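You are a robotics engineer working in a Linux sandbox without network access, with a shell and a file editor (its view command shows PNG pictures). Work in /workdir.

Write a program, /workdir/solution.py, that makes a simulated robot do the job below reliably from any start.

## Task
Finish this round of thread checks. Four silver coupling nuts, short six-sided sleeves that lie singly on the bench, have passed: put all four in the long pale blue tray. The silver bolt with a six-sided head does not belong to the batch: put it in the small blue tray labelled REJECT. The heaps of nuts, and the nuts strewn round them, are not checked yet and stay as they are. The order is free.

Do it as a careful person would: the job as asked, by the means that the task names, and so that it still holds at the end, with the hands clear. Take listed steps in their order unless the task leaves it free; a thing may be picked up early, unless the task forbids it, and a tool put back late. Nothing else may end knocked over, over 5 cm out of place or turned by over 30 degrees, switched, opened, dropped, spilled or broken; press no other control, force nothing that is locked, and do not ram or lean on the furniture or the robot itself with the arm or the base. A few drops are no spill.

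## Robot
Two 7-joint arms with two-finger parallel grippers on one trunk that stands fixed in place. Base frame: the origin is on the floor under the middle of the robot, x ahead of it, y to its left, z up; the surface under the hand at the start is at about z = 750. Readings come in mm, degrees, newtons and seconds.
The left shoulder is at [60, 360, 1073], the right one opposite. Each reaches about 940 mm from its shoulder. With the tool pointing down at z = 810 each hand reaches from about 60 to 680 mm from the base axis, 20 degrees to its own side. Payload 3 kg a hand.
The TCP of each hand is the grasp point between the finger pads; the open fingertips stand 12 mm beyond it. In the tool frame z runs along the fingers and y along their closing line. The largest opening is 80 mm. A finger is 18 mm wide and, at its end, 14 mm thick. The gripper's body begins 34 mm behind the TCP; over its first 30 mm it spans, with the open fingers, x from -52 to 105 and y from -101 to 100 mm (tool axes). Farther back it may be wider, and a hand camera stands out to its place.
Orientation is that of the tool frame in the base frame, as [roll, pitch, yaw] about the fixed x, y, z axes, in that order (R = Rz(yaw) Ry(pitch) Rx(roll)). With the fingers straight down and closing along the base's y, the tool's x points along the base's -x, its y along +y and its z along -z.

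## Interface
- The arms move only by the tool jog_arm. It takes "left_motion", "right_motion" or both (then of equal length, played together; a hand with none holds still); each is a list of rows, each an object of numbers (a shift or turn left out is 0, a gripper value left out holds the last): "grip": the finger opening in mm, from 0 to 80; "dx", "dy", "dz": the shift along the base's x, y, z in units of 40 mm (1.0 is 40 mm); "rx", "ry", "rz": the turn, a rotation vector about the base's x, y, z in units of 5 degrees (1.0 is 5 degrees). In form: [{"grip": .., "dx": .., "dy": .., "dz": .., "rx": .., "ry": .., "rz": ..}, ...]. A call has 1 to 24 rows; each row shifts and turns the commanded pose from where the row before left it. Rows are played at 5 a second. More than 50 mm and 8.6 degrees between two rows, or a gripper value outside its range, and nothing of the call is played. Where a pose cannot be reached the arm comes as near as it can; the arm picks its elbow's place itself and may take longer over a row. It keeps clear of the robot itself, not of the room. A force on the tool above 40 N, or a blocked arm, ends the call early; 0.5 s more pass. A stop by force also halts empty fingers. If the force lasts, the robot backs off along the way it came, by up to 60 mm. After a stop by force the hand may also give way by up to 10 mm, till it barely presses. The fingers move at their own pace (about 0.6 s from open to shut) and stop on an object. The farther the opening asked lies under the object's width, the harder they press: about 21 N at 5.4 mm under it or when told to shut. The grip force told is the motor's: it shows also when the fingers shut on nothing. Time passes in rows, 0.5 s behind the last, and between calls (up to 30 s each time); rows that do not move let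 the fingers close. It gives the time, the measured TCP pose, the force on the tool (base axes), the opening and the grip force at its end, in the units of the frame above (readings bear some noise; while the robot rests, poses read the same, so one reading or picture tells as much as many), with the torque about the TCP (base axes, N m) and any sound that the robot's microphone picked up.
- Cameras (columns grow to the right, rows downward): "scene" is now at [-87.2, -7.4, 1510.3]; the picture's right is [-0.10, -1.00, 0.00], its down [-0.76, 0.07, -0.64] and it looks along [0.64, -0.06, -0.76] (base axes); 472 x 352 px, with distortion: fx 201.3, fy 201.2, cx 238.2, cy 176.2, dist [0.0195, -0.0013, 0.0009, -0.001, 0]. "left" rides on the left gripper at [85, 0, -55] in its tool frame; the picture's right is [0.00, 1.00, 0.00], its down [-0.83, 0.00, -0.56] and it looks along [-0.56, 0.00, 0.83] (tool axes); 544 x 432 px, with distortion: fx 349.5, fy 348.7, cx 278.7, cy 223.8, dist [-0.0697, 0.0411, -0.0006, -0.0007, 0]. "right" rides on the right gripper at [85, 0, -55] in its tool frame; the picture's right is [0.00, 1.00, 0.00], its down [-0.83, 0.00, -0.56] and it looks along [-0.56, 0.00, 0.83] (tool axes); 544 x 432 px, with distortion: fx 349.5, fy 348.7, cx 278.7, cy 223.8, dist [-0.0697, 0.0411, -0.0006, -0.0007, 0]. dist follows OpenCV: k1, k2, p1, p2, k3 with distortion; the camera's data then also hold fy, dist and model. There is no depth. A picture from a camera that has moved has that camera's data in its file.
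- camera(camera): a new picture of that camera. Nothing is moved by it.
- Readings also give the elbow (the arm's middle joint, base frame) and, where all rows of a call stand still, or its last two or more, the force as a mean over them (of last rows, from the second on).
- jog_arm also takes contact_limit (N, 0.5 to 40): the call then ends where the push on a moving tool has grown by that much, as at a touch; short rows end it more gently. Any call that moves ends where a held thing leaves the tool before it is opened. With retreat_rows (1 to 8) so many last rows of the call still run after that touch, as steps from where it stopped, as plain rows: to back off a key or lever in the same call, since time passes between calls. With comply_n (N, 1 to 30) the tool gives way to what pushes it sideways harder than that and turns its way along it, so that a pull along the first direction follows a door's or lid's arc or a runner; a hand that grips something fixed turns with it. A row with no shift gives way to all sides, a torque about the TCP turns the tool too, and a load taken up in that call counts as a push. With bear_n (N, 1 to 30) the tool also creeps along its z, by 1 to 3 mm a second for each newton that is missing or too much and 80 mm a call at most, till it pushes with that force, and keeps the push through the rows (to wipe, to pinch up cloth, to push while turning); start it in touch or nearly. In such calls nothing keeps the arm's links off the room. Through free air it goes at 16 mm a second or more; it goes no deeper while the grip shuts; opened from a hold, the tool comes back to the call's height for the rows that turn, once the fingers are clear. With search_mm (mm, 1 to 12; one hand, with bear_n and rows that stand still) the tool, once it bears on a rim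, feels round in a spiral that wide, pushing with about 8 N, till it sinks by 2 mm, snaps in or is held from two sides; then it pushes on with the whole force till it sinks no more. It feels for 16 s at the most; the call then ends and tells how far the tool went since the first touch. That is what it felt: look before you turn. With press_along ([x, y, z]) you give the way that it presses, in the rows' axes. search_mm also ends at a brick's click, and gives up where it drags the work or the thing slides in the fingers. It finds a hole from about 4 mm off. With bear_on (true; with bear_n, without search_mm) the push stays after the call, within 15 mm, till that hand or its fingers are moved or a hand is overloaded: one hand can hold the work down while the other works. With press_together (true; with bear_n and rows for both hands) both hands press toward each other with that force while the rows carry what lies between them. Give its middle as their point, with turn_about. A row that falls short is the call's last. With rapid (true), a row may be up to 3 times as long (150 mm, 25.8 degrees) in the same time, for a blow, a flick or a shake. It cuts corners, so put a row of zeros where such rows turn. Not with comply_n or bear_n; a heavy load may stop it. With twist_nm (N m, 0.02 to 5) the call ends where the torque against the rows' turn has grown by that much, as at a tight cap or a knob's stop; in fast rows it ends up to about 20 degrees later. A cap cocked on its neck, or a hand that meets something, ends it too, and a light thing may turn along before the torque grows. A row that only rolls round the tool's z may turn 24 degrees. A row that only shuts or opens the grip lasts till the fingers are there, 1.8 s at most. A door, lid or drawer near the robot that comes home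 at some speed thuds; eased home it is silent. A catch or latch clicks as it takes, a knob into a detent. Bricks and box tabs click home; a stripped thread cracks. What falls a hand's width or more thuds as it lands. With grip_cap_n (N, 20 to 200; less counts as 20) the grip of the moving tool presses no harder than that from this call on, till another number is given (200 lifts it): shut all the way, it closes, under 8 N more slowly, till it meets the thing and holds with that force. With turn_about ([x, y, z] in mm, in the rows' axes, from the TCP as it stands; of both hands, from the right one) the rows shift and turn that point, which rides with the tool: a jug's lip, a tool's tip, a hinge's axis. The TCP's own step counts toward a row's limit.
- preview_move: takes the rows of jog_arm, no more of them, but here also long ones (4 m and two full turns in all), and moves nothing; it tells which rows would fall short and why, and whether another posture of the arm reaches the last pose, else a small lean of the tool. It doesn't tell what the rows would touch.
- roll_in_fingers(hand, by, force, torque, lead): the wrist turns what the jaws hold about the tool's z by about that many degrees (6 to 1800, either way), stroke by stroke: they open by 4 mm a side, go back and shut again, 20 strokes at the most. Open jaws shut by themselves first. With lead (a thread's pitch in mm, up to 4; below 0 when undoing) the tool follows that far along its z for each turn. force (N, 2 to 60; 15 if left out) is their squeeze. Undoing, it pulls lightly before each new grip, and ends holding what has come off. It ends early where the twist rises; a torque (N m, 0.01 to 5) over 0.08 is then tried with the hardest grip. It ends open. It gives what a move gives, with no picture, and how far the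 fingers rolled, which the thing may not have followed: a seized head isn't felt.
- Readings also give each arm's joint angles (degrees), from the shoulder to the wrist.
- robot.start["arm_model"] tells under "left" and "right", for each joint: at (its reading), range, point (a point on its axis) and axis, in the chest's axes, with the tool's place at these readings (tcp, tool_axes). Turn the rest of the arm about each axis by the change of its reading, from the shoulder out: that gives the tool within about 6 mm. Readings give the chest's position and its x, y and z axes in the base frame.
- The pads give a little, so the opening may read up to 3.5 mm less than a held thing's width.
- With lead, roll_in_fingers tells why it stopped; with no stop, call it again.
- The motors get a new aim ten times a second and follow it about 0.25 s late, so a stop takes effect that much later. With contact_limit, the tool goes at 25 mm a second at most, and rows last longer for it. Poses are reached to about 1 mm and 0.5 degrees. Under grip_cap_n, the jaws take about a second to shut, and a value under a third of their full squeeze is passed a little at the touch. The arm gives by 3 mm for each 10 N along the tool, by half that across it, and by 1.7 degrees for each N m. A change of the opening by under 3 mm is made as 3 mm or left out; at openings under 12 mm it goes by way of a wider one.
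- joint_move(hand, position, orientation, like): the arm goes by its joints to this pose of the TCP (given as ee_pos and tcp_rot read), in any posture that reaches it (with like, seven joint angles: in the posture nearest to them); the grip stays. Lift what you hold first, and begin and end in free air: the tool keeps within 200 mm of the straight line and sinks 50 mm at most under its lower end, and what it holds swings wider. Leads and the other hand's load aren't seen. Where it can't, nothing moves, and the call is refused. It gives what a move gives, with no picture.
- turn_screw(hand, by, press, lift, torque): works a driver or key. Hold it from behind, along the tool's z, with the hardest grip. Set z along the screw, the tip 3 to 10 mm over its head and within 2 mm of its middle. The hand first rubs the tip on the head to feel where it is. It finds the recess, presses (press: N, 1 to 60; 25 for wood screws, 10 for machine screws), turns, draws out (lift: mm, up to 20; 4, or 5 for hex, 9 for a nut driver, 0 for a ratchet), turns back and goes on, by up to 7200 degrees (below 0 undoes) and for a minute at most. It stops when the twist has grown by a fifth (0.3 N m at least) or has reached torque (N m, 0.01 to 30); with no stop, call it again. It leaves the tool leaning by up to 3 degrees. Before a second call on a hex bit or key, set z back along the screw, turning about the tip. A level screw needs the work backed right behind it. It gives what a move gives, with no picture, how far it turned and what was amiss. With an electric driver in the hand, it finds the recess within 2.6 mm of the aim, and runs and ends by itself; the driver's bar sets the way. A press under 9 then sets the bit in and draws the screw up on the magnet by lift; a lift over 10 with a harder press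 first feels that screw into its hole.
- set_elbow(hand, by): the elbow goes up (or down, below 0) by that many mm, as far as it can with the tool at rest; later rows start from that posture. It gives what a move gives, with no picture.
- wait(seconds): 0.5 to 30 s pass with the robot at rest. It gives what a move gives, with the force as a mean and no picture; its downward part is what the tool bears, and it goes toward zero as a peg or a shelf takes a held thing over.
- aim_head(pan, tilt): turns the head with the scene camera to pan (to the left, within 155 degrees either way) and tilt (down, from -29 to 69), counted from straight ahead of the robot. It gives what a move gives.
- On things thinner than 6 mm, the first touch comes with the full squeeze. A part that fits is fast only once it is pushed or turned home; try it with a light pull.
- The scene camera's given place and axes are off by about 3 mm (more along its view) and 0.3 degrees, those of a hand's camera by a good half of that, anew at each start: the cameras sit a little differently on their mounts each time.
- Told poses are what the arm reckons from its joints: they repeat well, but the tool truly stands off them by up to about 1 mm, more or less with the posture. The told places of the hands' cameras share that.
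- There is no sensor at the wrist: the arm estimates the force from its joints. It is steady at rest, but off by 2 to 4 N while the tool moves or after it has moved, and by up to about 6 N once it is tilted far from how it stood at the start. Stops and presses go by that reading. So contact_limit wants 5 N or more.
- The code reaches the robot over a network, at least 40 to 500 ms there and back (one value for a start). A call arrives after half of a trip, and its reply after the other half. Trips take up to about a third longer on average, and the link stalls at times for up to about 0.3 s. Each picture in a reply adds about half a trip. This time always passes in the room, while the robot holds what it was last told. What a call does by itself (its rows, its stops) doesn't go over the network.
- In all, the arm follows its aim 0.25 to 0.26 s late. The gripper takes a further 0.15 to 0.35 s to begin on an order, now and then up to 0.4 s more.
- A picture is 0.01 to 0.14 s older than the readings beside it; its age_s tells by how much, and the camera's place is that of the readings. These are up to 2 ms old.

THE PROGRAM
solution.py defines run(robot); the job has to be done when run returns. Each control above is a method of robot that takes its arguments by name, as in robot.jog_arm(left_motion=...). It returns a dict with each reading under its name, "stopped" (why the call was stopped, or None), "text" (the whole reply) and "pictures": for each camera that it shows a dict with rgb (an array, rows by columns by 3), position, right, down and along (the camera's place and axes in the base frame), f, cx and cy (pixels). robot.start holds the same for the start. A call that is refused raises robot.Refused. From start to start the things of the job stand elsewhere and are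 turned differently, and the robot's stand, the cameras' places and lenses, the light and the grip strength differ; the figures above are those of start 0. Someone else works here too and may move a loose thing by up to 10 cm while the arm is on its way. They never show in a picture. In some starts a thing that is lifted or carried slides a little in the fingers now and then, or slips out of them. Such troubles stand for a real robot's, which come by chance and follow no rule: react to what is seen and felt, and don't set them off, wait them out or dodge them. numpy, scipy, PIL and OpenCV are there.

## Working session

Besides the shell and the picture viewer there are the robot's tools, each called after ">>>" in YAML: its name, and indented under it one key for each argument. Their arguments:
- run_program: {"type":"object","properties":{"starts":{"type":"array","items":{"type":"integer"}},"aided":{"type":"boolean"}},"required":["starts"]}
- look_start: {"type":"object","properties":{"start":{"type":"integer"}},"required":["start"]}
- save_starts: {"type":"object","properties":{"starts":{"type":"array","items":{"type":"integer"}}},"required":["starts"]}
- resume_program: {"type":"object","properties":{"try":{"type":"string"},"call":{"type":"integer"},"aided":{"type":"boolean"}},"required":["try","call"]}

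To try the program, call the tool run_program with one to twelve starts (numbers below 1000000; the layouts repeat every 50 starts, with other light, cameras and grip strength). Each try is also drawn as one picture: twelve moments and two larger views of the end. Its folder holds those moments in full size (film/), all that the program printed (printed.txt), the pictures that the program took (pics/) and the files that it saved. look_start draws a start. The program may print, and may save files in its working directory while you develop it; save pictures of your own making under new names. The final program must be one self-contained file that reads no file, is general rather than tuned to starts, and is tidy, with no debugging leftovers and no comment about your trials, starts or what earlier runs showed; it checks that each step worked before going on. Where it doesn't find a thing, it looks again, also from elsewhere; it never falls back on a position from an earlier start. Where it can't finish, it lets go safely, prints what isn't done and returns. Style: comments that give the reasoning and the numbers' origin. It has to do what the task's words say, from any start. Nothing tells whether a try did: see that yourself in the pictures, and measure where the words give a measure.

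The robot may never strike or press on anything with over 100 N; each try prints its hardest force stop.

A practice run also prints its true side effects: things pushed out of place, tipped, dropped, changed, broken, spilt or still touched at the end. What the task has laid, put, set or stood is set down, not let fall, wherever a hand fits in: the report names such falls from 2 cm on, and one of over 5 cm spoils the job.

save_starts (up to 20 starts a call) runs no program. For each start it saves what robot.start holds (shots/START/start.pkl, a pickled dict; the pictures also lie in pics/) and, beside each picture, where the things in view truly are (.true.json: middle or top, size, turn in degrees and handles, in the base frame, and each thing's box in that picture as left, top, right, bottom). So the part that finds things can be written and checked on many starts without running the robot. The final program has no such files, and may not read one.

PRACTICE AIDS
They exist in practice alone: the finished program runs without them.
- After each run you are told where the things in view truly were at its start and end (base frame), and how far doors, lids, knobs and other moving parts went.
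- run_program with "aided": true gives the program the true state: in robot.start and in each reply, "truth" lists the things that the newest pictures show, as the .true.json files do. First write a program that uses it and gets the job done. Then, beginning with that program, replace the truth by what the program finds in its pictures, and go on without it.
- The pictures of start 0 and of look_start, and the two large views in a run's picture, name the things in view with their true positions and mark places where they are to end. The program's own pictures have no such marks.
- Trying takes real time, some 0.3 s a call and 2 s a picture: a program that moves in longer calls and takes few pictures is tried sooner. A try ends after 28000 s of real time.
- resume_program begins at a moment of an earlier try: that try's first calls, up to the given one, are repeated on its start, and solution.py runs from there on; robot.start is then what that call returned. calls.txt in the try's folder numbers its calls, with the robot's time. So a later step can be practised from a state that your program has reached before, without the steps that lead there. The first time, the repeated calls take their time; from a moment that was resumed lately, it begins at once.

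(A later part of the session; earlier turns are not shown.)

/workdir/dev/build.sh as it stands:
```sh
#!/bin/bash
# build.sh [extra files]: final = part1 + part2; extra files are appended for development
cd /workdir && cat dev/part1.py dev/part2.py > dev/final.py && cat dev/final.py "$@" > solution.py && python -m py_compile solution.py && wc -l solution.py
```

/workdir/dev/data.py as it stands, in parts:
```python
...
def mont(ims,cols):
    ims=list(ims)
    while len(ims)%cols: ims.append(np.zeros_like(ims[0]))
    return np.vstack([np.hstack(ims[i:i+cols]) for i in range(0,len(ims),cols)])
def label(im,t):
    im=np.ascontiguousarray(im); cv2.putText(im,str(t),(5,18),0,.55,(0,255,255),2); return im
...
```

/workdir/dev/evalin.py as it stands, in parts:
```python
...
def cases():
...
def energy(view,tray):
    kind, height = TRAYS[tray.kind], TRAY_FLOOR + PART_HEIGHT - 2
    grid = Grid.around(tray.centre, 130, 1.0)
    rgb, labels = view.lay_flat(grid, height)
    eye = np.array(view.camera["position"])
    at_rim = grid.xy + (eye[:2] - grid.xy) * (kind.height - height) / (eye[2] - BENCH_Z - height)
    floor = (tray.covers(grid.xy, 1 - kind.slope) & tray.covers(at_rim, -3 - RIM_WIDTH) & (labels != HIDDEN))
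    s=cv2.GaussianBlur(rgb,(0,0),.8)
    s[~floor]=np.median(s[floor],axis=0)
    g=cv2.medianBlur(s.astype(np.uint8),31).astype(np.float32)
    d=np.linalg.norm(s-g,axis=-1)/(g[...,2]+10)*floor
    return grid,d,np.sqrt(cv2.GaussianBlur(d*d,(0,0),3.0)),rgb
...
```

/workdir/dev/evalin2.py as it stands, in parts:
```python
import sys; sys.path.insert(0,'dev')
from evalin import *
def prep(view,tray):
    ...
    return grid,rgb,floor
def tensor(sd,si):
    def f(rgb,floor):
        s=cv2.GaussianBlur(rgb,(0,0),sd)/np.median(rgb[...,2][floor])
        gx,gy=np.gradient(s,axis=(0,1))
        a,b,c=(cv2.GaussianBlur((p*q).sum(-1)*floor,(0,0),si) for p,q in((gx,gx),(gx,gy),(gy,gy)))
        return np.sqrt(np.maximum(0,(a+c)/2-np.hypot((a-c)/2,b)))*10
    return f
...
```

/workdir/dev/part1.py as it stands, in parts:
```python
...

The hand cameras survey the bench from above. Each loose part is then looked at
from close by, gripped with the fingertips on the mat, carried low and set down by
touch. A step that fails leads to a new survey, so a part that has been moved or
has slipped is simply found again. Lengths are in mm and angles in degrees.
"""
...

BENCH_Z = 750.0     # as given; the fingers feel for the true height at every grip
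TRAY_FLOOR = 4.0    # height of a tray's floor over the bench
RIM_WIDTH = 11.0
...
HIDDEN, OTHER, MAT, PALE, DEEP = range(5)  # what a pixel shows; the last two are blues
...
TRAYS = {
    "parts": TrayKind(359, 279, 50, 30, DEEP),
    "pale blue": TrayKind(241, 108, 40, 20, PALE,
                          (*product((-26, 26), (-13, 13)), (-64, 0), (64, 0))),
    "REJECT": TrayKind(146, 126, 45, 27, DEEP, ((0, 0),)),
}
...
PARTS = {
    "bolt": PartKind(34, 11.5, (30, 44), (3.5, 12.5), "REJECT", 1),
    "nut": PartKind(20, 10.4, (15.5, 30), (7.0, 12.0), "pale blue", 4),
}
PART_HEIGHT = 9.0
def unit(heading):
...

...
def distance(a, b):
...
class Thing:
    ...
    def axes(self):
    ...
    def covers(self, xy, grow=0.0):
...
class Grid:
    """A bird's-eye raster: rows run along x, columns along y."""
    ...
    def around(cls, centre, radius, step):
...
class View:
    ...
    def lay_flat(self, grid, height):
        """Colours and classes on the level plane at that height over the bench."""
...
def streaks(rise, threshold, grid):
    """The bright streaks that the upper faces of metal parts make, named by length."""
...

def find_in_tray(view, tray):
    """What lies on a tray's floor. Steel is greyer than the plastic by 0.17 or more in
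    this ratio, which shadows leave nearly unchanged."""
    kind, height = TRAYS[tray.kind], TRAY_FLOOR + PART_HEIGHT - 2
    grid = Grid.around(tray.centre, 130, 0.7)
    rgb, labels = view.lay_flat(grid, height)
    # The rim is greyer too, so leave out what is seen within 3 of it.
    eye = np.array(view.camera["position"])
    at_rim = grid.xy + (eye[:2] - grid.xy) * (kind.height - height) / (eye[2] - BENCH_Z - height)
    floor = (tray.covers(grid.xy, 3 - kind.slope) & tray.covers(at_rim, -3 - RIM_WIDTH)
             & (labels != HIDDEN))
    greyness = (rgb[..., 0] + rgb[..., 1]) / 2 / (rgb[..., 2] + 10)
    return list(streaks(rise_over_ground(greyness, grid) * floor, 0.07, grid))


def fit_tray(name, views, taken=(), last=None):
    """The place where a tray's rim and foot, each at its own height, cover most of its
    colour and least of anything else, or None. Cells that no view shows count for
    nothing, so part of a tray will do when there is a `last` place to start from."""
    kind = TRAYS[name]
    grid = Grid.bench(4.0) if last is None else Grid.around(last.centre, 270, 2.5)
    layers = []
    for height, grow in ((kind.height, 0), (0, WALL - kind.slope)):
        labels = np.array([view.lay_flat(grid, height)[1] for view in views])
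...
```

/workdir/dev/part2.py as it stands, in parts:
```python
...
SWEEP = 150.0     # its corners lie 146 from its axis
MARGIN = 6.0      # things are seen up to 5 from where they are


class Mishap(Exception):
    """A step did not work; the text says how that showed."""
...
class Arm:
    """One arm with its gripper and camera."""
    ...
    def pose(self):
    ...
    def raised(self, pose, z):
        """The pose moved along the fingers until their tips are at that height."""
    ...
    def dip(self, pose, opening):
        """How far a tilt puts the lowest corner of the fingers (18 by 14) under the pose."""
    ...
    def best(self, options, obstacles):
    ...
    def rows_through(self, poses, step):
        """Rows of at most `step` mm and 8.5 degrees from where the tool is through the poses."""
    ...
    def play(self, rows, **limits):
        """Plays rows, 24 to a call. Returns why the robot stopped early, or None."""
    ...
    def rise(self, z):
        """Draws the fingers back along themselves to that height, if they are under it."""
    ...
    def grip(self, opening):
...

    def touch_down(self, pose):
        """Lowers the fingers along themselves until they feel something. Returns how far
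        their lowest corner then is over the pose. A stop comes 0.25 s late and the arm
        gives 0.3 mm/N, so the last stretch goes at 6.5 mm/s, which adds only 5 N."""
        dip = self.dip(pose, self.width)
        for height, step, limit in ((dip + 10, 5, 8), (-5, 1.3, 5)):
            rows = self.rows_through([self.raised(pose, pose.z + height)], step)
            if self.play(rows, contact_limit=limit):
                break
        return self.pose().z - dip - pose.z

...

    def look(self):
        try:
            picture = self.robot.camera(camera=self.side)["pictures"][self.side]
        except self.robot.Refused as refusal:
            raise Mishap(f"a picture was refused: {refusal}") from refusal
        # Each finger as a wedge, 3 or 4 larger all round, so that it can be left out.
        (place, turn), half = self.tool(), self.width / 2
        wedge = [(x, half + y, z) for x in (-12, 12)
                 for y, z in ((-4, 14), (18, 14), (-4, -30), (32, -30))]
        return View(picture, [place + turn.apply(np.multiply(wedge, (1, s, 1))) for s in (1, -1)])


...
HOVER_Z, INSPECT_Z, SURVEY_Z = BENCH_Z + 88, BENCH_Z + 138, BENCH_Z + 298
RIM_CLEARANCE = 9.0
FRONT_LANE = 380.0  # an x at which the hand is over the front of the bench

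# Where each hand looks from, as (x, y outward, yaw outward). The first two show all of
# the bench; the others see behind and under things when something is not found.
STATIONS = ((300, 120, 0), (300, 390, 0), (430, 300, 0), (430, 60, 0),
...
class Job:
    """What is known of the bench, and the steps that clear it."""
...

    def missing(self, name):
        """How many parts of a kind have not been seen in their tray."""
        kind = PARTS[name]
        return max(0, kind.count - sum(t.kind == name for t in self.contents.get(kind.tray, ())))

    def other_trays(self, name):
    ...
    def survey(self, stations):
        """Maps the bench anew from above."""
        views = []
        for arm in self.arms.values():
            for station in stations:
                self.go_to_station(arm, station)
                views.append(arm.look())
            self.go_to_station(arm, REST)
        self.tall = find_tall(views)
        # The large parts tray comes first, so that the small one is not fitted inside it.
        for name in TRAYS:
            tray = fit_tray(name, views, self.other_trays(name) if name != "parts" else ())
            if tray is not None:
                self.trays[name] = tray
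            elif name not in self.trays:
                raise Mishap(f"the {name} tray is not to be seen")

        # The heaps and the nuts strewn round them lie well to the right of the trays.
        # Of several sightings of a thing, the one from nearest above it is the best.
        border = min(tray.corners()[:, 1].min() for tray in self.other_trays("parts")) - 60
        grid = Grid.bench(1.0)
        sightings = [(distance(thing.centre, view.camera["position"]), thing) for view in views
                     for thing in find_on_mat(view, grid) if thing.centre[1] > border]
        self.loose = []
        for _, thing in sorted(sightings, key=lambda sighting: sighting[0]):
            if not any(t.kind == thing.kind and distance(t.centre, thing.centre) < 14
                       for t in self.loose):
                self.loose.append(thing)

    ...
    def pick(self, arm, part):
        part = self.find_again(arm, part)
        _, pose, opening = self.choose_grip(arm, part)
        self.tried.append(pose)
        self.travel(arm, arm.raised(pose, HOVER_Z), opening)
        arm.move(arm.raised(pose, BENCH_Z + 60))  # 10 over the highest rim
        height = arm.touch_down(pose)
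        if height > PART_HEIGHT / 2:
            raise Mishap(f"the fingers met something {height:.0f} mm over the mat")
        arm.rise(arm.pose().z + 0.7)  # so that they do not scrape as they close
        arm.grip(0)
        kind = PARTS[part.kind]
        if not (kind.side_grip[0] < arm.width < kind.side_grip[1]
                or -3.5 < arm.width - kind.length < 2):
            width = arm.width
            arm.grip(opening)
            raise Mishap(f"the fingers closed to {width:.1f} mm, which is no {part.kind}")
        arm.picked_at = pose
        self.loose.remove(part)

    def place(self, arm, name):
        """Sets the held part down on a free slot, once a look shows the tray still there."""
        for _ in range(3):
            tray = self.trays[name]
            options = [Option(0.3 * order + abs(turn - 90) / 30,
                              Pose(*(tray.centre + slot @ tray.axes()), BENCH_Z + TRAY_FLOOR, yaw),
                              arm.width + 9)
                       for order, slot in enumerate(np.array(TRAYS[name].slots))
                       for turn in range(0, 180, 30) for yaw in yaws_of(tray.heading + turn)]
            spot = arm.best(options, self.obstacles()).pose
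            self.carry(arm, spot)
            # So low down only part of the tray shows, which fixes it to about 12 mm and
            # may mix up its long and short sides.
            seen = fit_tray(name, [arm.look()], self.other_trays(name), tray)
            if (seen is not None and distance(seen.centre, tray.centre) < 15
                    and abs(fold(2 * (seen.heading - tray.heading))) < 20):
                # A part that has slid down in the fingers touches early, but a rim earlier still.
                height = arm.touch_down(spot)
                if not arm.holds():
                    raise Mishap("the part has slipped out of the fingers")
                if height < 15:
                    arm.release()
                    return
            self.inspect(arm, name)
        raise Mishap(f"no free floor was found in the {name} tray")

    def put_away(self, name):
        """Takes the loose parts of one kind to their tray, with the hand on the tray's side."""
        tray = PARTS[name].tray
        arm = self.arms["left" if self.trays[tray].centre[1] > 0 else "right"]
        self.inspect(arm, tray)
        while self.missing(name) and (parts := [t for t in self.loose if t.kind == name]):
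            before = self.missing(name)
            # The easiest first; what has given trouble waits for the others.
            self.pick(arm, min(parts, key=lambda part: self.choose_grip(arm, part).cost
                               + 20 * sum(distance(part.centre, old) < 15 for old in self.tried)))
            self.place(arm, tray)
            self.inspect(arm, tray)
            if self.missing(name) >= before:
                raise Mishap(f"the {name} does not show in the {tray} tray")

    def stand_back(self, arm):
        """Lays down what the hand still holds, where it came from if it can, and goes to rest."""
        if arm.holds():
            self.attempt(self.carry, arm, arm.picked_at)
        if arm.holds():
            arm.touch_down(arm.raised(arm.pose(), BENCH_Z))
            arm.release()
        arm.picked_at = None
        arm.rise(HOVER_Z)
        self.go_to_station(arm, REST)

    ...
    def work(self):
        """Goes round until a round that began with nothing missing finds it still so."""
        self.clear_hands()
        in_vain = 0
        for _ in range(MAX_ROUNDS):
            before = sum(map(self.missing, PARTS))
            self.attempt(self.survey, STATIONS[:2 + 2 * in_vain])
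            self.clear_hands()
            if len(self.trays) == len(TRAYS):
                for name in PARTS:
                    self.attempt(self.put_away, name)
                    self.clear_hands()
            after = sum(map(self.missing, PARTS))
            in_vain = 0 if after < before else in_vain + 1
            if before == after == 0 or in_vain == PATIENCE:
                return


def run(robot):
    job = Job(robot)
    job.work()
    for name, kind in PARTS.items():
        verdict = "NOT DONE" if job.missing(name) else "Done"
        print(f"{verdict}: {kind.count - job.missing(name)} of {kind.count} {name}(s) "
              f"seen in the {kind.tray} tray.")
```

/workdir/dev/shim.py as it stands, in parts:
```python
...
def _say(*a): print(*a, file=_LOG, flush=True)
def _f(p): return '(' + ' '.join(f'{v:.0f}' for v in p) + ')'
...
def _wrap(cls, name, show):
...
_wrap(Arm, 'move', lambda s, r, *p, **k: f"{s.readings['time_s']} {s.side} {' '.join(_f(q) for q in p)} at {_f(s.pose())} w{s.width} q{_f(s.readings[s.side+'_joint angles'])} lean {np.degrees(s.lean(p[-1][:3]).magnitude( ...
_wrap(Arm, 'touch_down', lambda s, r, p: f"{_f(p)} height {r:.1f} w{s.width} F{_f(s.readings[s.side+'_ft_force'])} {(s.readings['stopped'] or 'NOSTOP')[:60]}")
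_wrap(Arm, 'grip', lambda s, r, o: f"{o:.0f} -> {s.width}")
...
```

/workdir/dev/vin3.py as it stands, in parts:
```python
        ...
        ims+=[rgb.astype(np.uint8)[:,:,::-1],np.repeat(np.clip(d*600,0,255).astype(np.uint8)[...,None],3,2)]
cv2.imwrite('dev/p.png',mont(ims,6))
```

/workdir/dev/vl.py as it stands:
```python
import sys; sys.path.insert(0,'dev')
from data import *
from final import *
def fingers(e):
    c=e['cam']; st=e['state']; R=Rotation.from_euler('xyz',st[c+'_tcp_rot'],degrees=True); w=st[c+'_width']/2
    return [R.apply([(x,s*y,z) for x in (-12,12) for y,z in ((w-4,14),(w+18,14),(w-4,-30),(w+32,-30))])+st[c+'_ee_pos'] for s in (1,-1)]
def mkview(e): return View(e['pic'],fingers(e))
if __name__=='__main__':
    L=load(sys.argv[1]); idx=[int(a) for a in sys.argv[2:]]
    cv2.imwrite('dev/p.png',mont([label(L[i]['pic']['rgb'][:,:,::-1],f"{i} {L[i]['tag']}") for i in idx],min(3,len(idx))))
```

```bash
cd /workdir && cat > dev/evalin4.py <<'EOF'
import sys; sys.path.insert(0,'dev')
from evalin import *
exec(open('dev/evalin2.py').read().split('def tensor')[0].split('from evalin import *')[1])
C=[(r,tray,n,*prep(mkview(e),tray)) for r,e,tray,n in cases()]
def chroma(k,si,sd=.8,mix=(.5,.5),op=0):
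    def f(rgb,floor):
        x=(mix[0]*rgb[...,0]+mix[1]*rgb[...,1])/(rgb[...,2]+10)
        s=cv2.GaussianBlur(x,(0,0),sd); g=cv2.medianBlur(np.clip(s*200,0,255).astype(np.uint8),k)/200
        if op: floor=cv2.morphologyEx(floor.astype(np.uint8),cv2.MORPH_OPEN,cv2.getStructuringElement(cv2.MORPH_ELLIPSE,(op,op)))
        d=(s-g)*floor
        return np.sqrt(cv2.GaussianBlur(d*d,(0,0),si))
    return f
ims=[]
for nm,f in dict(c15=chroma(15,4),c11=chroma(11,4),c13r=chroma(13,4,mix=(1,0)),c13g=chroma(13,4,mix=(0,1)),c13o=chroma(13,4,op=31),c17o=chroma(17,4,op=31),c11o=chroma(11,4,op=31)).items():
    res={}
    for r,tray,n,grid,rgb,floor in C:
        E=f(rgb,floor); E0=E.copy(); pk=[]
        for j in range(n+1):
            i=np.unravel_index(E.argmax(),E.shape); pk.append(E[i]); E[np.linalg.norm(grid.xy-grid.xy[i],axis=-1)<(21 if tray.kind!='REJECT' else 42)]=0
        res.setdefault(tray.kind,[]).append((pk[n-1] if n else np.nan,pk[n]))
        if nm=='c15' and len(ims)<36 and tray.kind!='REJECT' and (pk[n]>.039 or (n and pk[n-1]<.07)):
            ims+=[label(rgb.astype(np.uint8)[70:190,:,::-1],r[5:]),np.repeat(np.clip(E0*2500,0,255).astype(np.uint8)[70:190,:,None],3,2)]
    print(nm,end=' ')
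    for k,a in res.items():
        a=np.array(a); print('|',k,'true',np.round(np.nanpercentile(a[:,0],(0,5,50)),3),'false',np.round(np.percentile(a[:,1],(50,95,100)),3),end=' ')
    print()
cv2.imwrite('dev/p.png',mont(ims,6))
EOF
python dev/evalin4.py
```

```text
c15 | REJECT true [0.179 0.185 0.211] false [0.011 0.018 0.021] | pale blue true [0.062 0.071 0.118] false [0.023 0.037 0.045] 
c11 | REJECT true [0.155 0.16  0.18 ] false [0.01  0.018 0.02 ] | pale blue true [0.048 0.06  0.089] false [0.03  0.041 0.046] 
c13r | REJECT true [0.197 0.206 0.226] false [0.012 0.019 0.022] | pale blue true [0.063 0.083 0.124] false [0.024 0.04  0.045] 
c13g | REJECT true [0.141 0.15  0.174] false [0.009 0.017 0.019] | pale blue true [0.044 0.053 0.09 ] false [0.022 0.036 0.04 ] 
c13o | REJECT true [0.173 0.176 0.201] false [0.009 0.018 0.02 ] | pale blue true [0.053 0.067 0.107] false [0.023 0.037 0.044] 
c17o | REJECT true [0.18  0.188 0.214] false [0.01  0.018 0.021] | pale blue true [0.068 0.074 0.123] false [0.022 0.046 0.052] 
c11o | REJECT true [0.155 0.16  0.18 ] false [0.01  0.018 0.02 ] | pale blue true [0.048 0.06  0.089] false [0.03  0.041 0.046] 
```

View /workdir/dev/p.png

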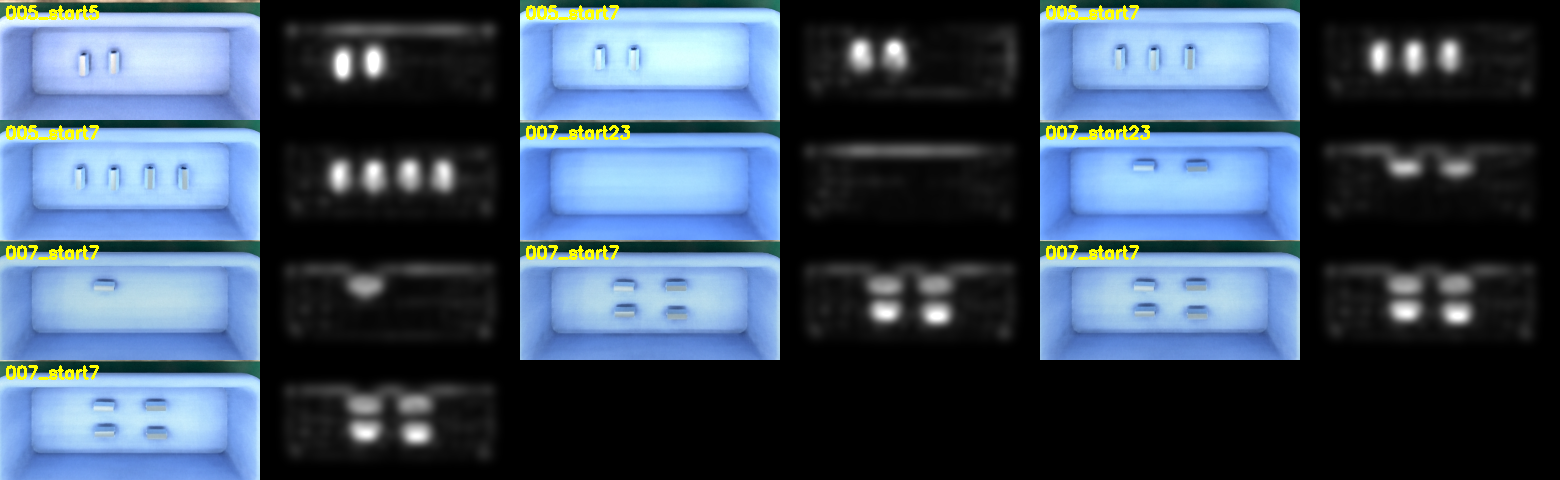

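```bash
cd /workdir && cat > dev/evalin5.py <<'EOF'
import sys; sys.path.insert(0,'dev')
from evalin import *
from scipy.ndimage import median_filter
def prep(view,tray):
    kind, height = TRAYS[tray.kind], TRAY_FLOOR + PART_HEIGHT - 2
    half=np.array([tray.length,tray.width])/2
    grid = Grid(-half,half,1.0); grid.xy=(tray.centre+grid.xy@tray.axes()).astype(np.float32)
    rgb, labels = view.lay_flat(grid, height)
    eye = np.array(view.camera["position"])
    at_rim = grid.xy + (eye[:2] - grid.xy) * (kind.height - height) / (eye[2] - BENCH_Z - height)
    floor = (tray.covers(grid.xy, 2 - kind.slope) & tray.covers(at_rim, -3 - RIM_WIDTH) & (labels != HIDDEN))
    return grid,rgb,floor
C=[(r,tray,n,*prep(mkview(e),tray)) for r,e,tray,n in cases()]
def sep(k1,k2,si,w):
    def f(rgb,floor):
        s=cv2.GaussianBlur(rgb,(0,0),.8)
        tot=0
        for x,wt in (((.7*s[...,0]+.3*s[...,1])/(s[...,2]+10),1),(np.log(s[...,2]+10),w)):
            if not wt: continue
            x=x-median_filter(x,(k1,1),mode='nearest'); x=x-median_filter(x,(1,k2),mode='nearest')
            tot=tot+(wt*x*floor)**2
        return np.sqrt(cv2.GaussianBlur(tot,(0,0),si))
    return f
ims=[]
for nm,f in dict(a=sep(51,41,4,0),b=sep(51,41,4,.6),c=sep(45,25,4,.6),d=sep(51,51,4,1)).items():
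    res={}
    for r,tray,n,grid,rgb,floor in C:
        E=f(rgb,floor); E0=E.copy(); pk=[]
        for j in range(n+1):
            i=np.unravel_index(E.argmax(),E.shape); pk.append(E[i]); E[np.linalg.norm(grid.xy-grid.xy[i],axis=-1)<(21 if tray.kind!='REJECT' else 42)]=0
        res.setdefault(tray.kind,[]).append((pk[n-1] if n else np.nan,pk[n]))
        if nm=='b' and tray.kind!='REJECT':
            ims.append((pk[n],pk[n-1] if n else 9,[label(rgb.astype(np.uint8).transpose(1,0,2)[:,:,::-1],r[5:]),np.repeat(np.clip(E0.T*1500,0,255).astype(np.uint8)[:,:,None],3,2)]))
    print(nm,end=' ')
    for k,a in res.items():
        a=np.array(a); print('|',k,'true',np.round(np.nanpercentile(a[:,0],(0,5,50)),3),'false',np.round(np.percentile(a[:,1],(50,95,100)),3),end=' ')
    print()
cv2.imwrite('dev/p.png',mont(sum([x[2] for x in sorted(ims,key=lambda x:-x[0])[:6]+sorted(ims,key=lambda x:x[1])[:6]],[]),6))
EOF
time python dev/evalin5.py
```

```text
a | REJECT true [0.113 0.14  0.187] false [0.008 0.018 0.021] | pale blue true [0.056 0.07  0.099] false [0.028 0.067 0.077] 
b | REJECT true [0.117 0.142 0.192] false [0.035 0.079 0.09 ] | pale blue true [0.101 0.108 0.135] false [0.06  0.09  0.107] 
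c | REJECT true [0.112 0.137 0.173] false [0.023 0.043 0.063] | pale blue true [0.078 0.089 0.119] false [0.038 0.058 0.087] 
d | REJECT true [0.14  0.147 0.202] false [0.076 0.137 0.156] | pale blue true [0.151 0.161 0.203] false [0.097 0.143 0.168] 
real	0m36.659s
user	0m36.455s
sys	0m0.476s
```

```bash
cd /workdir && cat > dev/evalin6.py <<'EOF'
import sys; sys.path.insert(0,'dev')
from evalin import *
def prep(view,tray):
    kind, height = TRAYS[tray.kind], TRAY_FLOOR + PART_HEIGHT - 2
    grid = Grid.around(tray.centre, 130, 1.0)
    rgb, labels = view.lay_flat(grid, height)
    eye = np.array(view.camera["position"])
    at_rim = grid.xy + (eye[:2] - grid.xy) * (kind.height - height) / (eye[2] - BENCH_Z - height)
    return grid,rgb,(tray.covers(grid.xy, 2 - kind.slope) & (labels != HIDDEN)),at_rim
C=[(r,tray,n,*prep(mkview(e),tray)) for r,e,tray,n in cases()]
def mk(k,mode,rim,si=1.5):
    def f(rgb,floor,tray,at_rim):
        x=(.7*rgb[...,0]+.3*rgb[...,1])/(rgb[...,2]+10)
        s=cv2.GaussianBlur(x,(0,0),.8); g=cv2.medianBlur(np.clip(s*200,0,255).astype(np.uint8),k)/200
        d=(s-g)*(floor&tray.covers(at_rim,-rim-RIM_WIDTH))
        return d if mode=='pos' else np.sqrt(cv2.GaussianBlur(d*d,(0,0),si))
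    return f
for nm,f in dict(pos15=mk(15,'pos',3),pos21=mk(21,'pos',3),abs15=mk(15,'abs',3),abs19=mk(19,'abs',3),abs15r=mk(15,'abs',7),abs19r=mk(19,'abs',7)).items():
    D=[(f(rgb,floor,tray,at_rim),grid,tray,n,r) for r,tray,n,grid,rgb,floor,at_rim in C]
    print(nm,end=': ')
    for th in (.025,.03,.035,.04,.045,.05,.06,.07):
        e=np.array([sum(t.kind==('bolt' if tray.kind=='REJECT' else 'nut') for t in streaks(d,th,grid))-n for d,grid,tray,n,r in D])
        print(f'{th}:-{(e<0).sum()}+{(e>0).sum()}',end='  ')
    print()
EOF
time python dev/evalin6.py
```

```text
pos15: 0.025:-0+2  0.03:-0+0  0.035:-0+0  0.04:-0+0  0.045:-0+0  0.05:-0+0  0.06:-0+0  0.07:-1+0  
pos21: 0.025:-0+26  0.03:-0+7  0.035:-0+1  0.04:-0+0  0.045:-0+0  0.05:-0+0  0.06:-0+0  0.07:-1+0  
abs15: 0.025:-32+0  0.03:-29+0  0.035:-28+0  0.04:-23+0  0.045:-17+0  0.05:-10+0  0.06:-8+0  0.07:-9+0  
abs19: 0.025:-43+0  0.03:-38+0  0.035:-32+0  0.04:-32+0  0.045:-30+0  0.05:-26+0  0.06:-14+0  0.07:-16+0  
abs15r: 0.025:-32+0  0.03:-29+0  0.035:-28+0  0.04:-23+0  0.045:-17+0  0.05:-10+0  0.06:-8+0  0.07:-9+0  
abs19r: 0.025:-43+0  0.03:-38+0  0.035:-32+0  0.04:-32+0  0.045:-30+0  0.05:-26+0  0.06:-14+0  0.07:-16+0  
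real	0m16.097s
user	0m16.157s
sys	0m2.010s
```

```bash
cd /workdir && python - <<'EOF'
s=open('dev/part1.py').read()
a=s.index('def find_in_tray'); b=s.index('def fit_tray')
s=s[:a]+'''def find_in_tray(view, tray):
    """What lies on a tray's floor. The upper face of a part is greyer than the plastic
    round it by 0.1 or more in red over blue, a ratio that shadows hardly change."""
    kind, height = TRAYS[tray.kind], TRAY_FLOOR + PART_HEIGHT - 2
    grid = Grid.around(tray.centre, 130, 1.0)
    rgb, labels = view.lay_flat(grid, height)
    # The rim is greyer too, so leave out what is seen within 3 of it.
    eye = np.array(view.camera["position"])
    at_rim = grid.xy + (eye[:2] - grid.xy) * (kind.height - height) / (eye[2] - BENCH_Z - height)
    floor = (tray.covers(grid.xy, 2 - kind.slope) & tray.covers(at_rim, -3 - RIM_WIDTH)
             & (labels != HIDDEN))
    greyness = (0.7 * rgb[..., 0] + 0.3 * rgb[..., 1]) / (rgb[..., 2] + 10)
    greyness = cv2.GaussianBlur(greyness, (0, 0), 0.8)
    # A median over 15, three times the width of that face, gives the plastic's own value.
    plastic = cv2.medianBlur(np.clip(200 * greyness, 0, 255).astype(np.uint8), 15) / 200
    return list(streaks((greyness - plastic) * floor, 0.042, grid))


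'''+s[b:]
s=s.replace('''The hand cameras survey the bench from above. Each loose part is then looked at
from close by, gripped with the fingertips on the mat, carried low and set down by
touch. A step that fails leads to a new survey, so a part that has been moved or
has slipped is simply found again. Lengths are in mm and angles in degrees.''','''The hand cameras survey the bench from above. Each loose part is then looked at from
close by, gripped, carried low, set down on its tray's floor and counted there. A step
that fails leads to a new survey, so a thing that has been moved or has slipped is
simply found again. Lengths are in mm and angles in degrees.''')
s=s.replace('''BENCH_Z = 750.0     # as given; the fingers feel for the true height at every grip''','''BENCH_Z = 750.0''')
open('dev/part1.py','w').write(s)

s=open('dev/part2.py').read()
a=s.index('    def touch_down'); b=s.index('    def look(self)')
s=s[:a]+'''    def lower(self, pose, gap):
        """Lowers the fingers along themselves until their lowest corner is `gap` over the
        pose, or until they feel something, and returns the height that they came to. A stop
        comes 0.25 s late and the arm gives 0.3 mm/N, so the last stretch, where a part
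        may lie, goes at 6.5 mm/s, which adds only 5 N."""
        ground = pose.z + self.dip(pose, self.width)
        for height, step, limit in ((PART_HEIGHT + 2, 5, 8), (gap, 1.3, 5)):
            rows = self.rows_through([self.raised(pose, ground + height)], step)
            if self.play(rows, contact_limit=limit):
                touch = self.pose().z
                self.rise(touch + 2)  # fingers that rest on a tray drag it as they open
                return touch - ground
        return self.pose().z - ground

    def holds(self):
        """The thinnest grip, on the bolt's shank, reads over 4."""
        return self.picked_at is not None and self.width > 3

    def release(self):
        self.grip(min(80, self.width + RELEASE))
        self.picked_at = None

'''+s[b:]
s=s.replace('''MARGIN = 6.0      # things are seen up to 5 from where they are
''','''MARGIN = 6.0      # things are seen up to 5 from where they are
RELEASE = 9.0     # the fingers open by this much to let go
''')
s=s.replace("arm.width + 9)\n                       for order","arm.width + RELEASE)\n                       for order")
s=s.replace('''RIM_CLEARANCE = 9.0
''','''RIM_CLEARANCE = 9.0
# Poses are good to about 1. The fingertips stop that little over the mat, and let a part
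# go when it is as near the floor.
GRIP_GAP, RELEASE_GAP = 1.5, 3.0
''')
s=s.replace('''        height = arm.touch_down(pose)
        if height > PART_HEIGHT / 2:
            raise Mishap(f"the fingers met something {height:.0f} mm over the mat")
        arm.rise(arm.pose().z + 0.7)  # so that they do not scrape as they close
''','''        height = arm.lower(pose, GRIP_GAP)
        if height > PART_HEIGHT / 2:
            raise Mishap(f"the fingers met something {height:.0f} mm over the mat")
''')
s=s.replace("height = arm.touch_down(spot)","height = arm.lower(spot, RELEASE_GAP)")
s=s.replace("arm.touch_down(arm.raised(arm.pose(), BENCH_Z))","arm.lower(arm.raised(arm.pose(), BENCH_Z), RELEASE_GAP)")
s=s.replace('''        # Of several sightings of a thing, the one from nearest above it is the best.
''','''        # Of several sightings of a thing, the one from nearest above it is the best; from
        # over 500 away, at a slant of 54 degrees, its length can no longer be told.
''')
s=s.replace('''        for _, thing in sorted(sightings, key=lambda sighting: sighting[0]):
            if not any(t.kind == thing.kind and distance(t.centre, thing.centre) < 14
                       for t in self.loose):''','''        for away, thing in sorted(sightings, key=lambda sighting: sighting[0]):
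            if away < 500 and not any(t.kind == thing.kind and distance(t.centre, thing.centre) < 14
                                      for t in self.loose):''')
s=s.replace('''    def missing(self, name):
        """How many parts of a kind have not been seen in their tray."""
        kind = PARTS[name]
        return max(0, kind.count - sum(t.kind == name for t in self.contents.get(kind.tray, ())))
''','''    def count(self, name):
        """How many parts of a kind were last seen in their tray."""
        return sum(thing.kind == name for thing in self.contents.get(PARTS[name].tray, ()))

    def missing(self):
        return sum(max(0, kind.count - self.count(name)) for name, kind in PARTS.items())
''')
s=s.replace('''        while self.missing(name) and (parts := [t for t in self.loose if t.kind == name]):
            before = self.missing(name)
''','''        while parts := [thing for thing in self.loose if thing.kind == name]:
            before = self.count(name)
''')
s=s.replace("if self.missing(name) >= before:","if self.count(name) <= before:")
s=s.replace("before = sum(map(self.missing, PARTS))","before = self.missing()").replace("after = sum(map(self.missing, PARTS))","after = self.missing()")
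s=s.replace('''        verdict = "NOT DONE" if job.missing(name) else "Done"
        print(f"{verdict}: {kind.count - job.missing(name)} of {kind.count} {name}(s) "
              f"seen in the {kind.tray} tray.")''','''        verdict = "Done" if job.count(name) >= kind.count else "NOT DONE"
        print(f"{verdict}: {job.count(name)} of {kind.count} {name}(s) seen in the {kind.tray} tray.")''')
open('dev/part2.py','w').write(s)
s=open('dev/shim.py').read()
s=s.replace("""_wrap(Arm, 'touch_down', lambda s, r, p: f"{_f(p)} height {r:.1f} w{s.width} F{_f(s.readings[s.side+'_ft_force'])} {(s.readings['stopped'] or 'NOSTOP')[:60]}")""",
"""_wrap(Arm, 'lower', lambda s, r, p, g: f"{_f(p)} height {r:.1f} w{s.width} F{_f(s.readings[s.side+'_ft_force'])}")
_wrap(Arm, 'play', lambda s, r, rows, **k: r and 'STOP ' + r[:130])""")
open('dev/shim.py','w').write(s)
EOF
cat > dev/stress1.py <<'EOF'


# ---- stress: wrong beliefs (as if things had been moved) and dropped parts
_st = {}
_run1 = run
def run(robot):
    _st['rng'] = np.random.default_rng(int(abs(robot.start['left_ee_pos'][0]) * 10))
    _run1(robot)
def _jolt(lo, hi):
    r = _st['rng']; return r.uniform(lo, hi) * unit(r.uniform(0, 360))
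_pick = Job.pick
def _pick2(self, arm, part):
    r = _st['rng']
    if r.random() < .3:
        d = _jolt(20, 100); d[0] = -abs(d[0]) if part.centre[0] > 450 else abs(d[0])
        _say('FAKE part moved', _f(d)); part.centre = part.centre + d; part.heading += r.uniform(-90, 90)
    return _pick(self, arm, part)
Job.pick = _pick2
_place = Job.place
def _place2(self, arm, name):
    r = _st['rng']
    u = r.random()
    if u < .3:
        d = _jolt(20, 100); d[0] = -abs(d[0]) if name == 'REJECT' and self.trays[name].centre[0] > 450 else d[0]
        if name != 'REJECT': d[0] = min(max(d[0], -20), 0); d[1] = np.sign(d[1]) * r.uniform(30, 100)
        _say('FAKE tray moved', _f(d)); t = self.trays[name]
        self.trays[name] = replace(t, centre=t.centre + d, heading=t.heading + r.uniform(-15, 15))
        self.contents[name] = [replace(c, centre=c.centre + d) for c in self.contents[name]]
    elif u < .6:
        _st['drop'] = r.uniform(.1, 1.0)
    return _place(self, arm, name)
Job.place = _place2
_play = Arm.play
def _play2(self, rows, **k):
    if 'drop' in _st and self.picked_at is not None and sum(abs(r.get('dy', 0)) + abs(r.get('dx', 0)) for r in rows) > 1.5:
        n = max(1, int(_st.pop('drop') * len(rows)))
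        _play(self, rows[:n]); _say('FAKE drop at', _f(self.pose()))
        _play(self, [{'grip': self.width + 12}]); _play(self, [{'grip': 0}])
        return 'the thing has left the tool (fake)'
    return _play(self, rows, **k)
Arm.play = _play2
EOF
dev/build.sh dev/shim.py dev/stress1.py
```

```text
927 solution.py
```

>>> run_program:
  starts: [52,53,54,55,56,58,60,61]

```text
start 52: the program ran to its end; ended at 296 s after 171 calls; force stops 0; side effects: none; picture: runs/008_start52/film.png
truly, at the start (base frame, mm): coupling nut middle [470.0, 0.0, 754.0], turned -90.0 degrees; pale blue tray middle [312.0, -315.0, 770.0], turned -90.0 degrees; coupling nut middle [450.0, 120.0, 754.0], turned 10.0 degrees; reject tray middle [540.0, 465.0, 772.0], turned -165.0 degrees; shallow parts tray middle [555.0, -322.0, 775.0], turned 9.0 degrees; thread gauge middle [369.0, 400.0, 754.0], turned -90.0 degrees; wide clear plastic bag middle [700.0, 30.0, 835.0]; wide black foam block middle [700.0, 30.0, 819.0], turned -82.0 degrees; black fabric pouch middle [653.0, -518.0, 838.0]
truly, at the end (base frame, mm): coupling nut middle [302.0, -290.0, 758.0], turned -179.0 degrees; pale blue tray middle [312.0, -315.0, 770.0], turned -90.0 degrees; coupling nut middle [310.0, -379.0, 758.0], turned -179.0 degrees; coupling nut middle [294.0, -340.0, 758.0], turned -2.0 degrees; coupling nut middle [328.0, -290.0, 758.0], turned -1.0 degrees; 30 mm hex bolt middle [539.0, 463.0, 757.0], turned 16.0 degrees; reject tray middle [540.0, 465.0, 772.0], turned -165.0 degrees; thread gauge middle [369.0, 400.0, 754.0], turned -90.0 degrees; shallow parts tray middle [555.0, -322.0, 775.0], turned 9.0 degrees; black fabric pouch middle [653.0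, -518.0, 838.0]
Setback: no bolt lies where the survey showed one.
Done: 1 of 1 bolt(s) seen in the REJECT tray.
Done: 4 of 4 nut(s) seen in the pale blue tray.

start 53: the program ran to its end; ended at 301 s after 160 calls; force stops 0; side effects: none; picture: runs/008_start53/film.png
truly, at the start (base frame, mm): pale blue tray middle [362.0, -315.0, 770.0], turned -90.0 degrees; reject tray middle [690.0, 355.0, 772.0], turned -81.0 degrees; shallow parts tray middle [605.0, -322.0, 775.0], turned 9.0 degrees; thread gauge middle [419.0, 400.0, 754.0], turned -90.0 degrees; black fabric pouch middle [703.0, -518.0, 838.0]; wide clear plastic bag middle [750.0, 30.0, 835.0]; wide black foam block middle [750.0, 30.0, 819.0], turned -82.0 degrees; narrow clear plastic bag middle [867.0, -470.0, 868.0]; narrow black foam block middle [867.0, -475.0, 849.0], turned -90.0 degrees
truly, at the end (base frame, mm): coupling nut middle [375.0, -339.0, 758.0], turned 179.0 degrees; pale blue tray middle [362.0, -315.0, 770.0], turned -90.0 degrees; coupling nut middle [349.0, -338.0, 758.0], turned -178.0 degrees; coupling nut middle [374.0, -286.0, 758.0], turned -1.0 degrees; coupling nut middle [348.0, -286.0, 758.0], turned 2.0 degrees; 30 mm hex bolt middle [688.0, 354.0, 757.0], turned -81.0 degrees; reject tray middle [690.0, 355.0, 772.0], turned -81.0 degrees; thread gauge middle [419.0, 400.0, 754.0], turned -90.0 degrees; shallow parts tray middle [605.0, -322.0, 775.0], turned 9.0 degrees; black fabric pouch middle [703.0, -518.0, 838.0]
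Done: 1 of 1 bolt(s) seen in the REJECT tray.
Done: 4 of 4 nut(s) seen in the pale blue tray.

start 54: the program ran to its end; ended at 441 s after 262 calls; force stops 0; side effects: coupling nut was let fall 3 cm into its place; picture: runs/008_start54/film.png
truly, at the start (base frame, mm): coupling nut middle [570.0, 50.0, 754.0], turned -90.0 degrees; pale blue tray middle [412.0, -265.0, 770.0], turned -90.0 degrees; coupling nut middle [450.0, 110.0, 754.0], turned -50.0 degrees; coupling nut middle [550.0, 170.0, 754.0], turned 10.0 degrees; coupling nut middle [430.0, 0.0, 754.0], turned 50.0 degrees; 30 mm hex bolt middle [413.0, 229.0, 754.0], turned -90.0 degrees; reject tray middle [618.0, 384.0, 772.0], turned 146.0 degrees; thread gauge middle [468.0, 450.0, 754.0], turned -90.0 degrees; wide clear plastic bag middle [800.0, 80.0, 835.0]
truly, at the end (base frame, mm): coupling nut middle [429.0, -210.0, 758.0], turned 135.0 degrees; pale blue tray middle [412.0, -265.0, 770.0], turned -90.0 degrees; coupling nut middle [423.0, -289.0, 758.0], turned 180.0 degrees; coupling nut middle [402.0, -224.0, 758.0], turned 0.0 degrees; coupling nut middle [398.0, -289.0, 758.0], turned -1.0 degrees; 30 mm hex bolt middle [618.0, 383.0, 757.0], turned -33.0 degrees; reject tray middle [618.0, 384.0, 772.0], turned 146.0 degrees; thread gauge middle [468.0, 450.0, 754.0], turned -90.0 degrees
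Setback: the left arm stopped: the thing has left the tool (fake).
Setback: the right arm stopped: the thing has left the tool (fake).
Setback: the right arm stopped: the thing has left the tool (fake).
Setback: the right arm stopped: the thing has left the tool (fake).
Setback: the right arm stopped: the thing has left the tool (fake).
Done: 1 of 1 bolt(s) seen in the REJECT tray.
Done: 4 of 4 nut(s) seen in the pale blue tray.

start 55: the program ran to its end; ended at 704 s after 399 calls; force stops 0; side effects: coupling nut was let fall 5 cm into its place; picture: runs/008_start55/film.png
truly, at the start (base frame, mm): coupling nut middle [520.0, 0.0, 754.0], turned -90.0 degrees; pale blue tray middle [362.0, -315.0, 770.0], turned -90.0 degrees; coupling nut middle [500.0, 120.0, 754.0], turned 10.0 degrees; reject tray middle [617.0, 469.0, 772.0], turned -11.0 degrees; thread gauge middle [419.0, 400.0, 754.0], turned -90.0 degrees; shallow parts tray middle [605.0, -322.0, 775.0], turned 9.0 degrees; wide clear plastic bag middle [750.0, 30.0, 835.0]; wide black foam block middle [750.0, 30.0, 819.0], turned -82.0 degrees; black fabric pouch middle [703.0, -518.0, 838.0]
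truly, at the end (base frame, mm): coupling nut middle [374.0, -243.0, 758.0], turned -155.0 degrees; pale blue tray middle [362.0, -315.0, 770.0], turned -90.0 degrees; coupling nut middle [375.0, -338.0, 758.0], turned 180.0 degrees; coupling nut middle [378.0, -201.0, 794.0], turned 49.0 degrees; coupling nut middle [342.0, -339.0, 758.0], turned 1.0 degrees; 30 mm hex bolt middle [617.0, 470.0, 757.0], turned -9.0 degrees; reject tray middle [617.0, 469.0, 772.0], turned -11.0 degrees; thread gauge middle [419.0, 400.0, 754.0], turned -90.0 degrees; shallow parts tray middle [605.0, -322.0, 775.0], turned 9.0 degrees; black fabric pouch middle [703.0, -518.0, 838.0]
Setback: no nut lies where the survey showed one.
Setback: the right arm stopped: the thing has left the tool (fake).
Setback: the right arm stopped: the thing has left the tool (fake).
Setback: the right arm stopped: the thing has left the tool (fake).
Setback: the right arm stopped: the thing has left the tool (fake).
Setback: no nut lies where the survey showed one.
Setback: no nut lies where the survey showed one.
Done: 1 of 1 bolt(s) seen in the REJECT tray.
NOT DONE: 3 of 4 nut(s) seen in the pale blue tray.

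start 56: the program ran to its end; ended at 345 s after 212 calls; force stops 0; side effects: coupling nut was let fall 4 cm into its place; picture: runs/008_start56/film.png
truly, at the start (base frame, mm): coupling nut middle [570.0, 0.0, 754.0], turned -90.0 degrees; pale blue tray middle [412.0, -315.0, 770.0], turned -90.0 degrees; coupling nut middle [450.0, 60.0, 754.0], turned -50.0 degrees; coupling nut middle [550.0, 120.0, 754.0], turned 10.0 degrees; 30 mm hex bolt middle [413.0, 179.0, 754.0], turned -90.0 degrees; reject tray middle [578.0, 269.0, 772.0], turned 120.0 degrees; shallow parts tray middle [655.0, -322.0, 775.0], turned 9.0 degrees; thread gauge middle [469.0, 400.0, 754.0], turned -90.0 degrees; black fabric pouch middle [753.0, -518.0, 838.0]; wide clear plastic bag middle [800.0, 30.0, 835.0]; wide black foam block middle [800.0, 30.0, 819.0], turned -82.0 degrees
truly, at the end (base frame, mm): coupling nut middle [397.0, -245.0, 758.0], turned -169.0 degrees; pale blue tray middle [412.0, -315.0, 770.0], turned -90.0 degrees; coupling nut middle [423.0, -287.0, 758.0], turned -177.0 degrees; coupling nut middle [423.0, -338.0, 758.0], turned -1.0 degrees; coupling nut middle [397.0, -340.0, 758.0], turned 0.0 degrees; 30 mm hex bolt middle [578.0, 272.0, 757.0], turned -60.0 degrees; reject tray middle [578.0, 269.0, 772.0], turned 120.0 degrees; thread gauge middle [469.0, 400.0, 754.0], turned -90.0 degrees
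Setback: the right arm stopped: the thing has left the tool (fake).
Setback: the right arm stopped: the thing has left the tool (fake).
Setback: no nut lies where the survey showed one.
Setback: no nut lies where the survey showed one.
Done: 1 of 1 bolt(s) seen in the REJECT tray.
Done: 4 of 4 nut(s) seen in the pale blue tray.

start 58: the program ran to its end; ended at 352 s after 188 calls; force stops 0; side effects: coupling nut was let fall 2 cm into its place; picture: runs/008_start58/film.png
truly, at the start (base frame, mm): coupling nut middle [470.0, -50.0, 754.0], turned -90.0 degrees; pale blue tray middle [312.0, -365.0, 770.0], turned -90.0 degrees; reject tray middle [320.0, 226.0, 772.0], turned -95.0 degrees; shallow parts tray middle [555.0, -372.0, 775.0], turned 9.0 degrees; thread gauge middle [368.0, 350.0, 754.0], turned -90.0 degrees; black fabric pouch middle [653.0, -568.0, 838.0]; wide clear plastic bag middle [700.0, -20.0, 835.0]; wide black foam block middle [700.0, -20.0, 819.0], turned -82.0 degrees; narrow clear plastic bag middle [817.0, -520.0, 868.0]; narrow black foam block middle [817.0, -525.0, 849.0], turned -90.0 degrees
truly, at the end (base frame, mm): coupling nut middle [306.0, -350.0, 758.0], turned -99.0 degrees; pale blue tray middle [312.0, -365.0, 770.0], turned -90.0 degrees; coupling nut middle [326.0, -392.0, 758.0], turned -178.0 degrees; coupling nut middle [305.0, -428.0, 758.0], turned -1.0 degrees; coupling nut middle [288.0, -341.0, 758.0], turned -16.0 degrees; 30 mm hex bolt middle [321.0, 227.0, 757.0], turned -93.0 degrees; reject tray middle [320.0, 226.0, 772.0], turned -95.0 degrees; thread gauge middle [368.0, 350.0, 754.0], turned -90.0 degrees; shallow parts tray middle [555.0, -372.0, 775.0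], turned 9.0 degrees; black fabric pouch middle [653.0, -568.0, 838.0]
Setback: the right arm stopped: the thing has left the tool (fake).
Setback: the right arm stopped: the thing has left the tool (fake).
Done: 1 of 1 bolt(s) seen in the REJECT tray.
Done: 4 of 4 nut(s) seen in the pale blue tray.

start 60: the program ran to its end; ended at 367 s after 228 calls; force stops 0; side effects: none; picture: runs/008_start60/film.png
truly, at the start (base frame, mm): coupling nut middle [520.0, 0.0, 754.0], turned -90.0 degrees; pale blue tray middle [362.0, -315.0, 770.0], turned -90.0 degrees; coupling nut middle [500.0, 120.0, 754.0], turned 10.0 degrees; reject tray middle [683.0, 347.0, 772.0], turned 62.0 degrees; thread gauge middle [419.0, 400.0, 754.0], turned -90.0 degrees; shallow parts tray middle [605.0, -322.0, 775.0], turned 9.0 degrees; wide clear plastic bag middle [750.0, 30.0, 835.0]; wide black foam block middle [750.0, 30.0, 819.0], turned -82.0 degrees
truly, at the end (base frame, mm): coupling nut middle [345.0, -345.0, 758.0], turned 179.0 degrees; pale blue tray middle [362.0, -315.0, 770.0], turned -90.0 degrees; coupling nut middle [376.0, -291.0, 758.0], turned 0.0 degrees; coupling nut middle [374.0, -344.0, 758.0], turned 0.0 degrees; coupling nut middle [360.0, -255.0, 758.0], turned 90.0 degrees; 30 mm hex bolt middle [679.0, 346.0, 757.0], turned 33.0 degrees; reject tray middle [683.0, 347.0, 772.0], turned 62.0 degrees; thread gauge middle [419.0, 400.0, 754.0], turned -90.0 degrees; shallow parts tray middle [605.0, -322.0, 775.0], turned 9.0 degrees; black fabric pouch middle [703.0, -518.0, 838.0]
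Setback: no nut lies where the survey showed one.
Setback: the right arm stopped: the thing has left the tool (fake).
Setback: the right arm stopped: the thing has left the tool (fake).
Done: 1 of 1 bolt(s) seen in the REJECT tray.
Done: 4 of 4 nut(s) seen in the pale blue tray.

start 61: the program ran to its end; ended at 405 s after 241 calls; force stops 0; side effects: none; picture: runs/008_start61/film.png
truly, at the start (base frame, mm): coupling nut middle [520.0, 0.0, 754.0], turned -90.0 degrees; pale blue tray middle [362.0, -315.0, 770.0], turned -90.0 degrees; coupling nut middle [400.0, 60.0, 754.0], turned -50.0 degrees; coupling nut middle [500.0, 120.0, 754.0], turned 10.0 degrees; 30 mm hex bolt middle [363.0, 179.0, 754.0], turned -90.0 degrees; reject tray middle [675.0, 335.0, 772.0], turned -179.0 degrees; shallow parts tray middle [605.0, -322.0, 775.0], turned 9.0 degrees; thread gauge middle [419.0, 400.0, 754.0], turned -90.0 degrees; black fabric pouch middle [703.0, -518.0, 838.0]; wide clear plastic bag middle [750.0, 30.0, 835.0]; wide black foam block middle [750.0, 30.0, 819.0], turned -82.0 degrees; narrow clear plastic bag middle [867.0, -470.0, 868.0]
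truly, at the end (base frame, mm): coupling nut middle [371.0, -289.0, 758.0], turned 180.0 degrees; pale blue tray middle [362.0, -315.0, 770.0], turned -90.0 degrees; coupling nut middle [346.0, -288.0, 758.0], turned 178.0 degrees; coupling nut middle [373.0, -342.0, 758.0], turned -1.0 degrees; coupling nut middle [347.0, -338.0, 758.0], turned 0.0 degrees; 30 mm hex bolt middle [673.0, 333.0, 757.0], turned 1.0 degrees; reject tray middle [675.0, 335.0, 772.0], turned -179.0 degrees; thread gauge middle [419.0, 400.0, 754.0], turned -90.0 degrees; shallow parts tray middle [605.0, -322.0, 775.0], turned 9.0 degrees; black fabric pouch middle [703.0, -518.0, 838.0]
Setback: the left arm stopped: the thing has left the tool (fake).
Setback: no nut lies where the survey showed one.
Setback: no bolt lies where the survey showed one.
Setback: the right arm stopped: the thing has left the tool (fake).
Setback: no bolt lies where the survey showed one.
Setback: the right arm stopped: the thing has left the tool (fake).
Done: 1 of 1 bolt(s) seen in the REJECT tray.
Done: 4 of 4 nut(s) seen in the pale blue tray.
```

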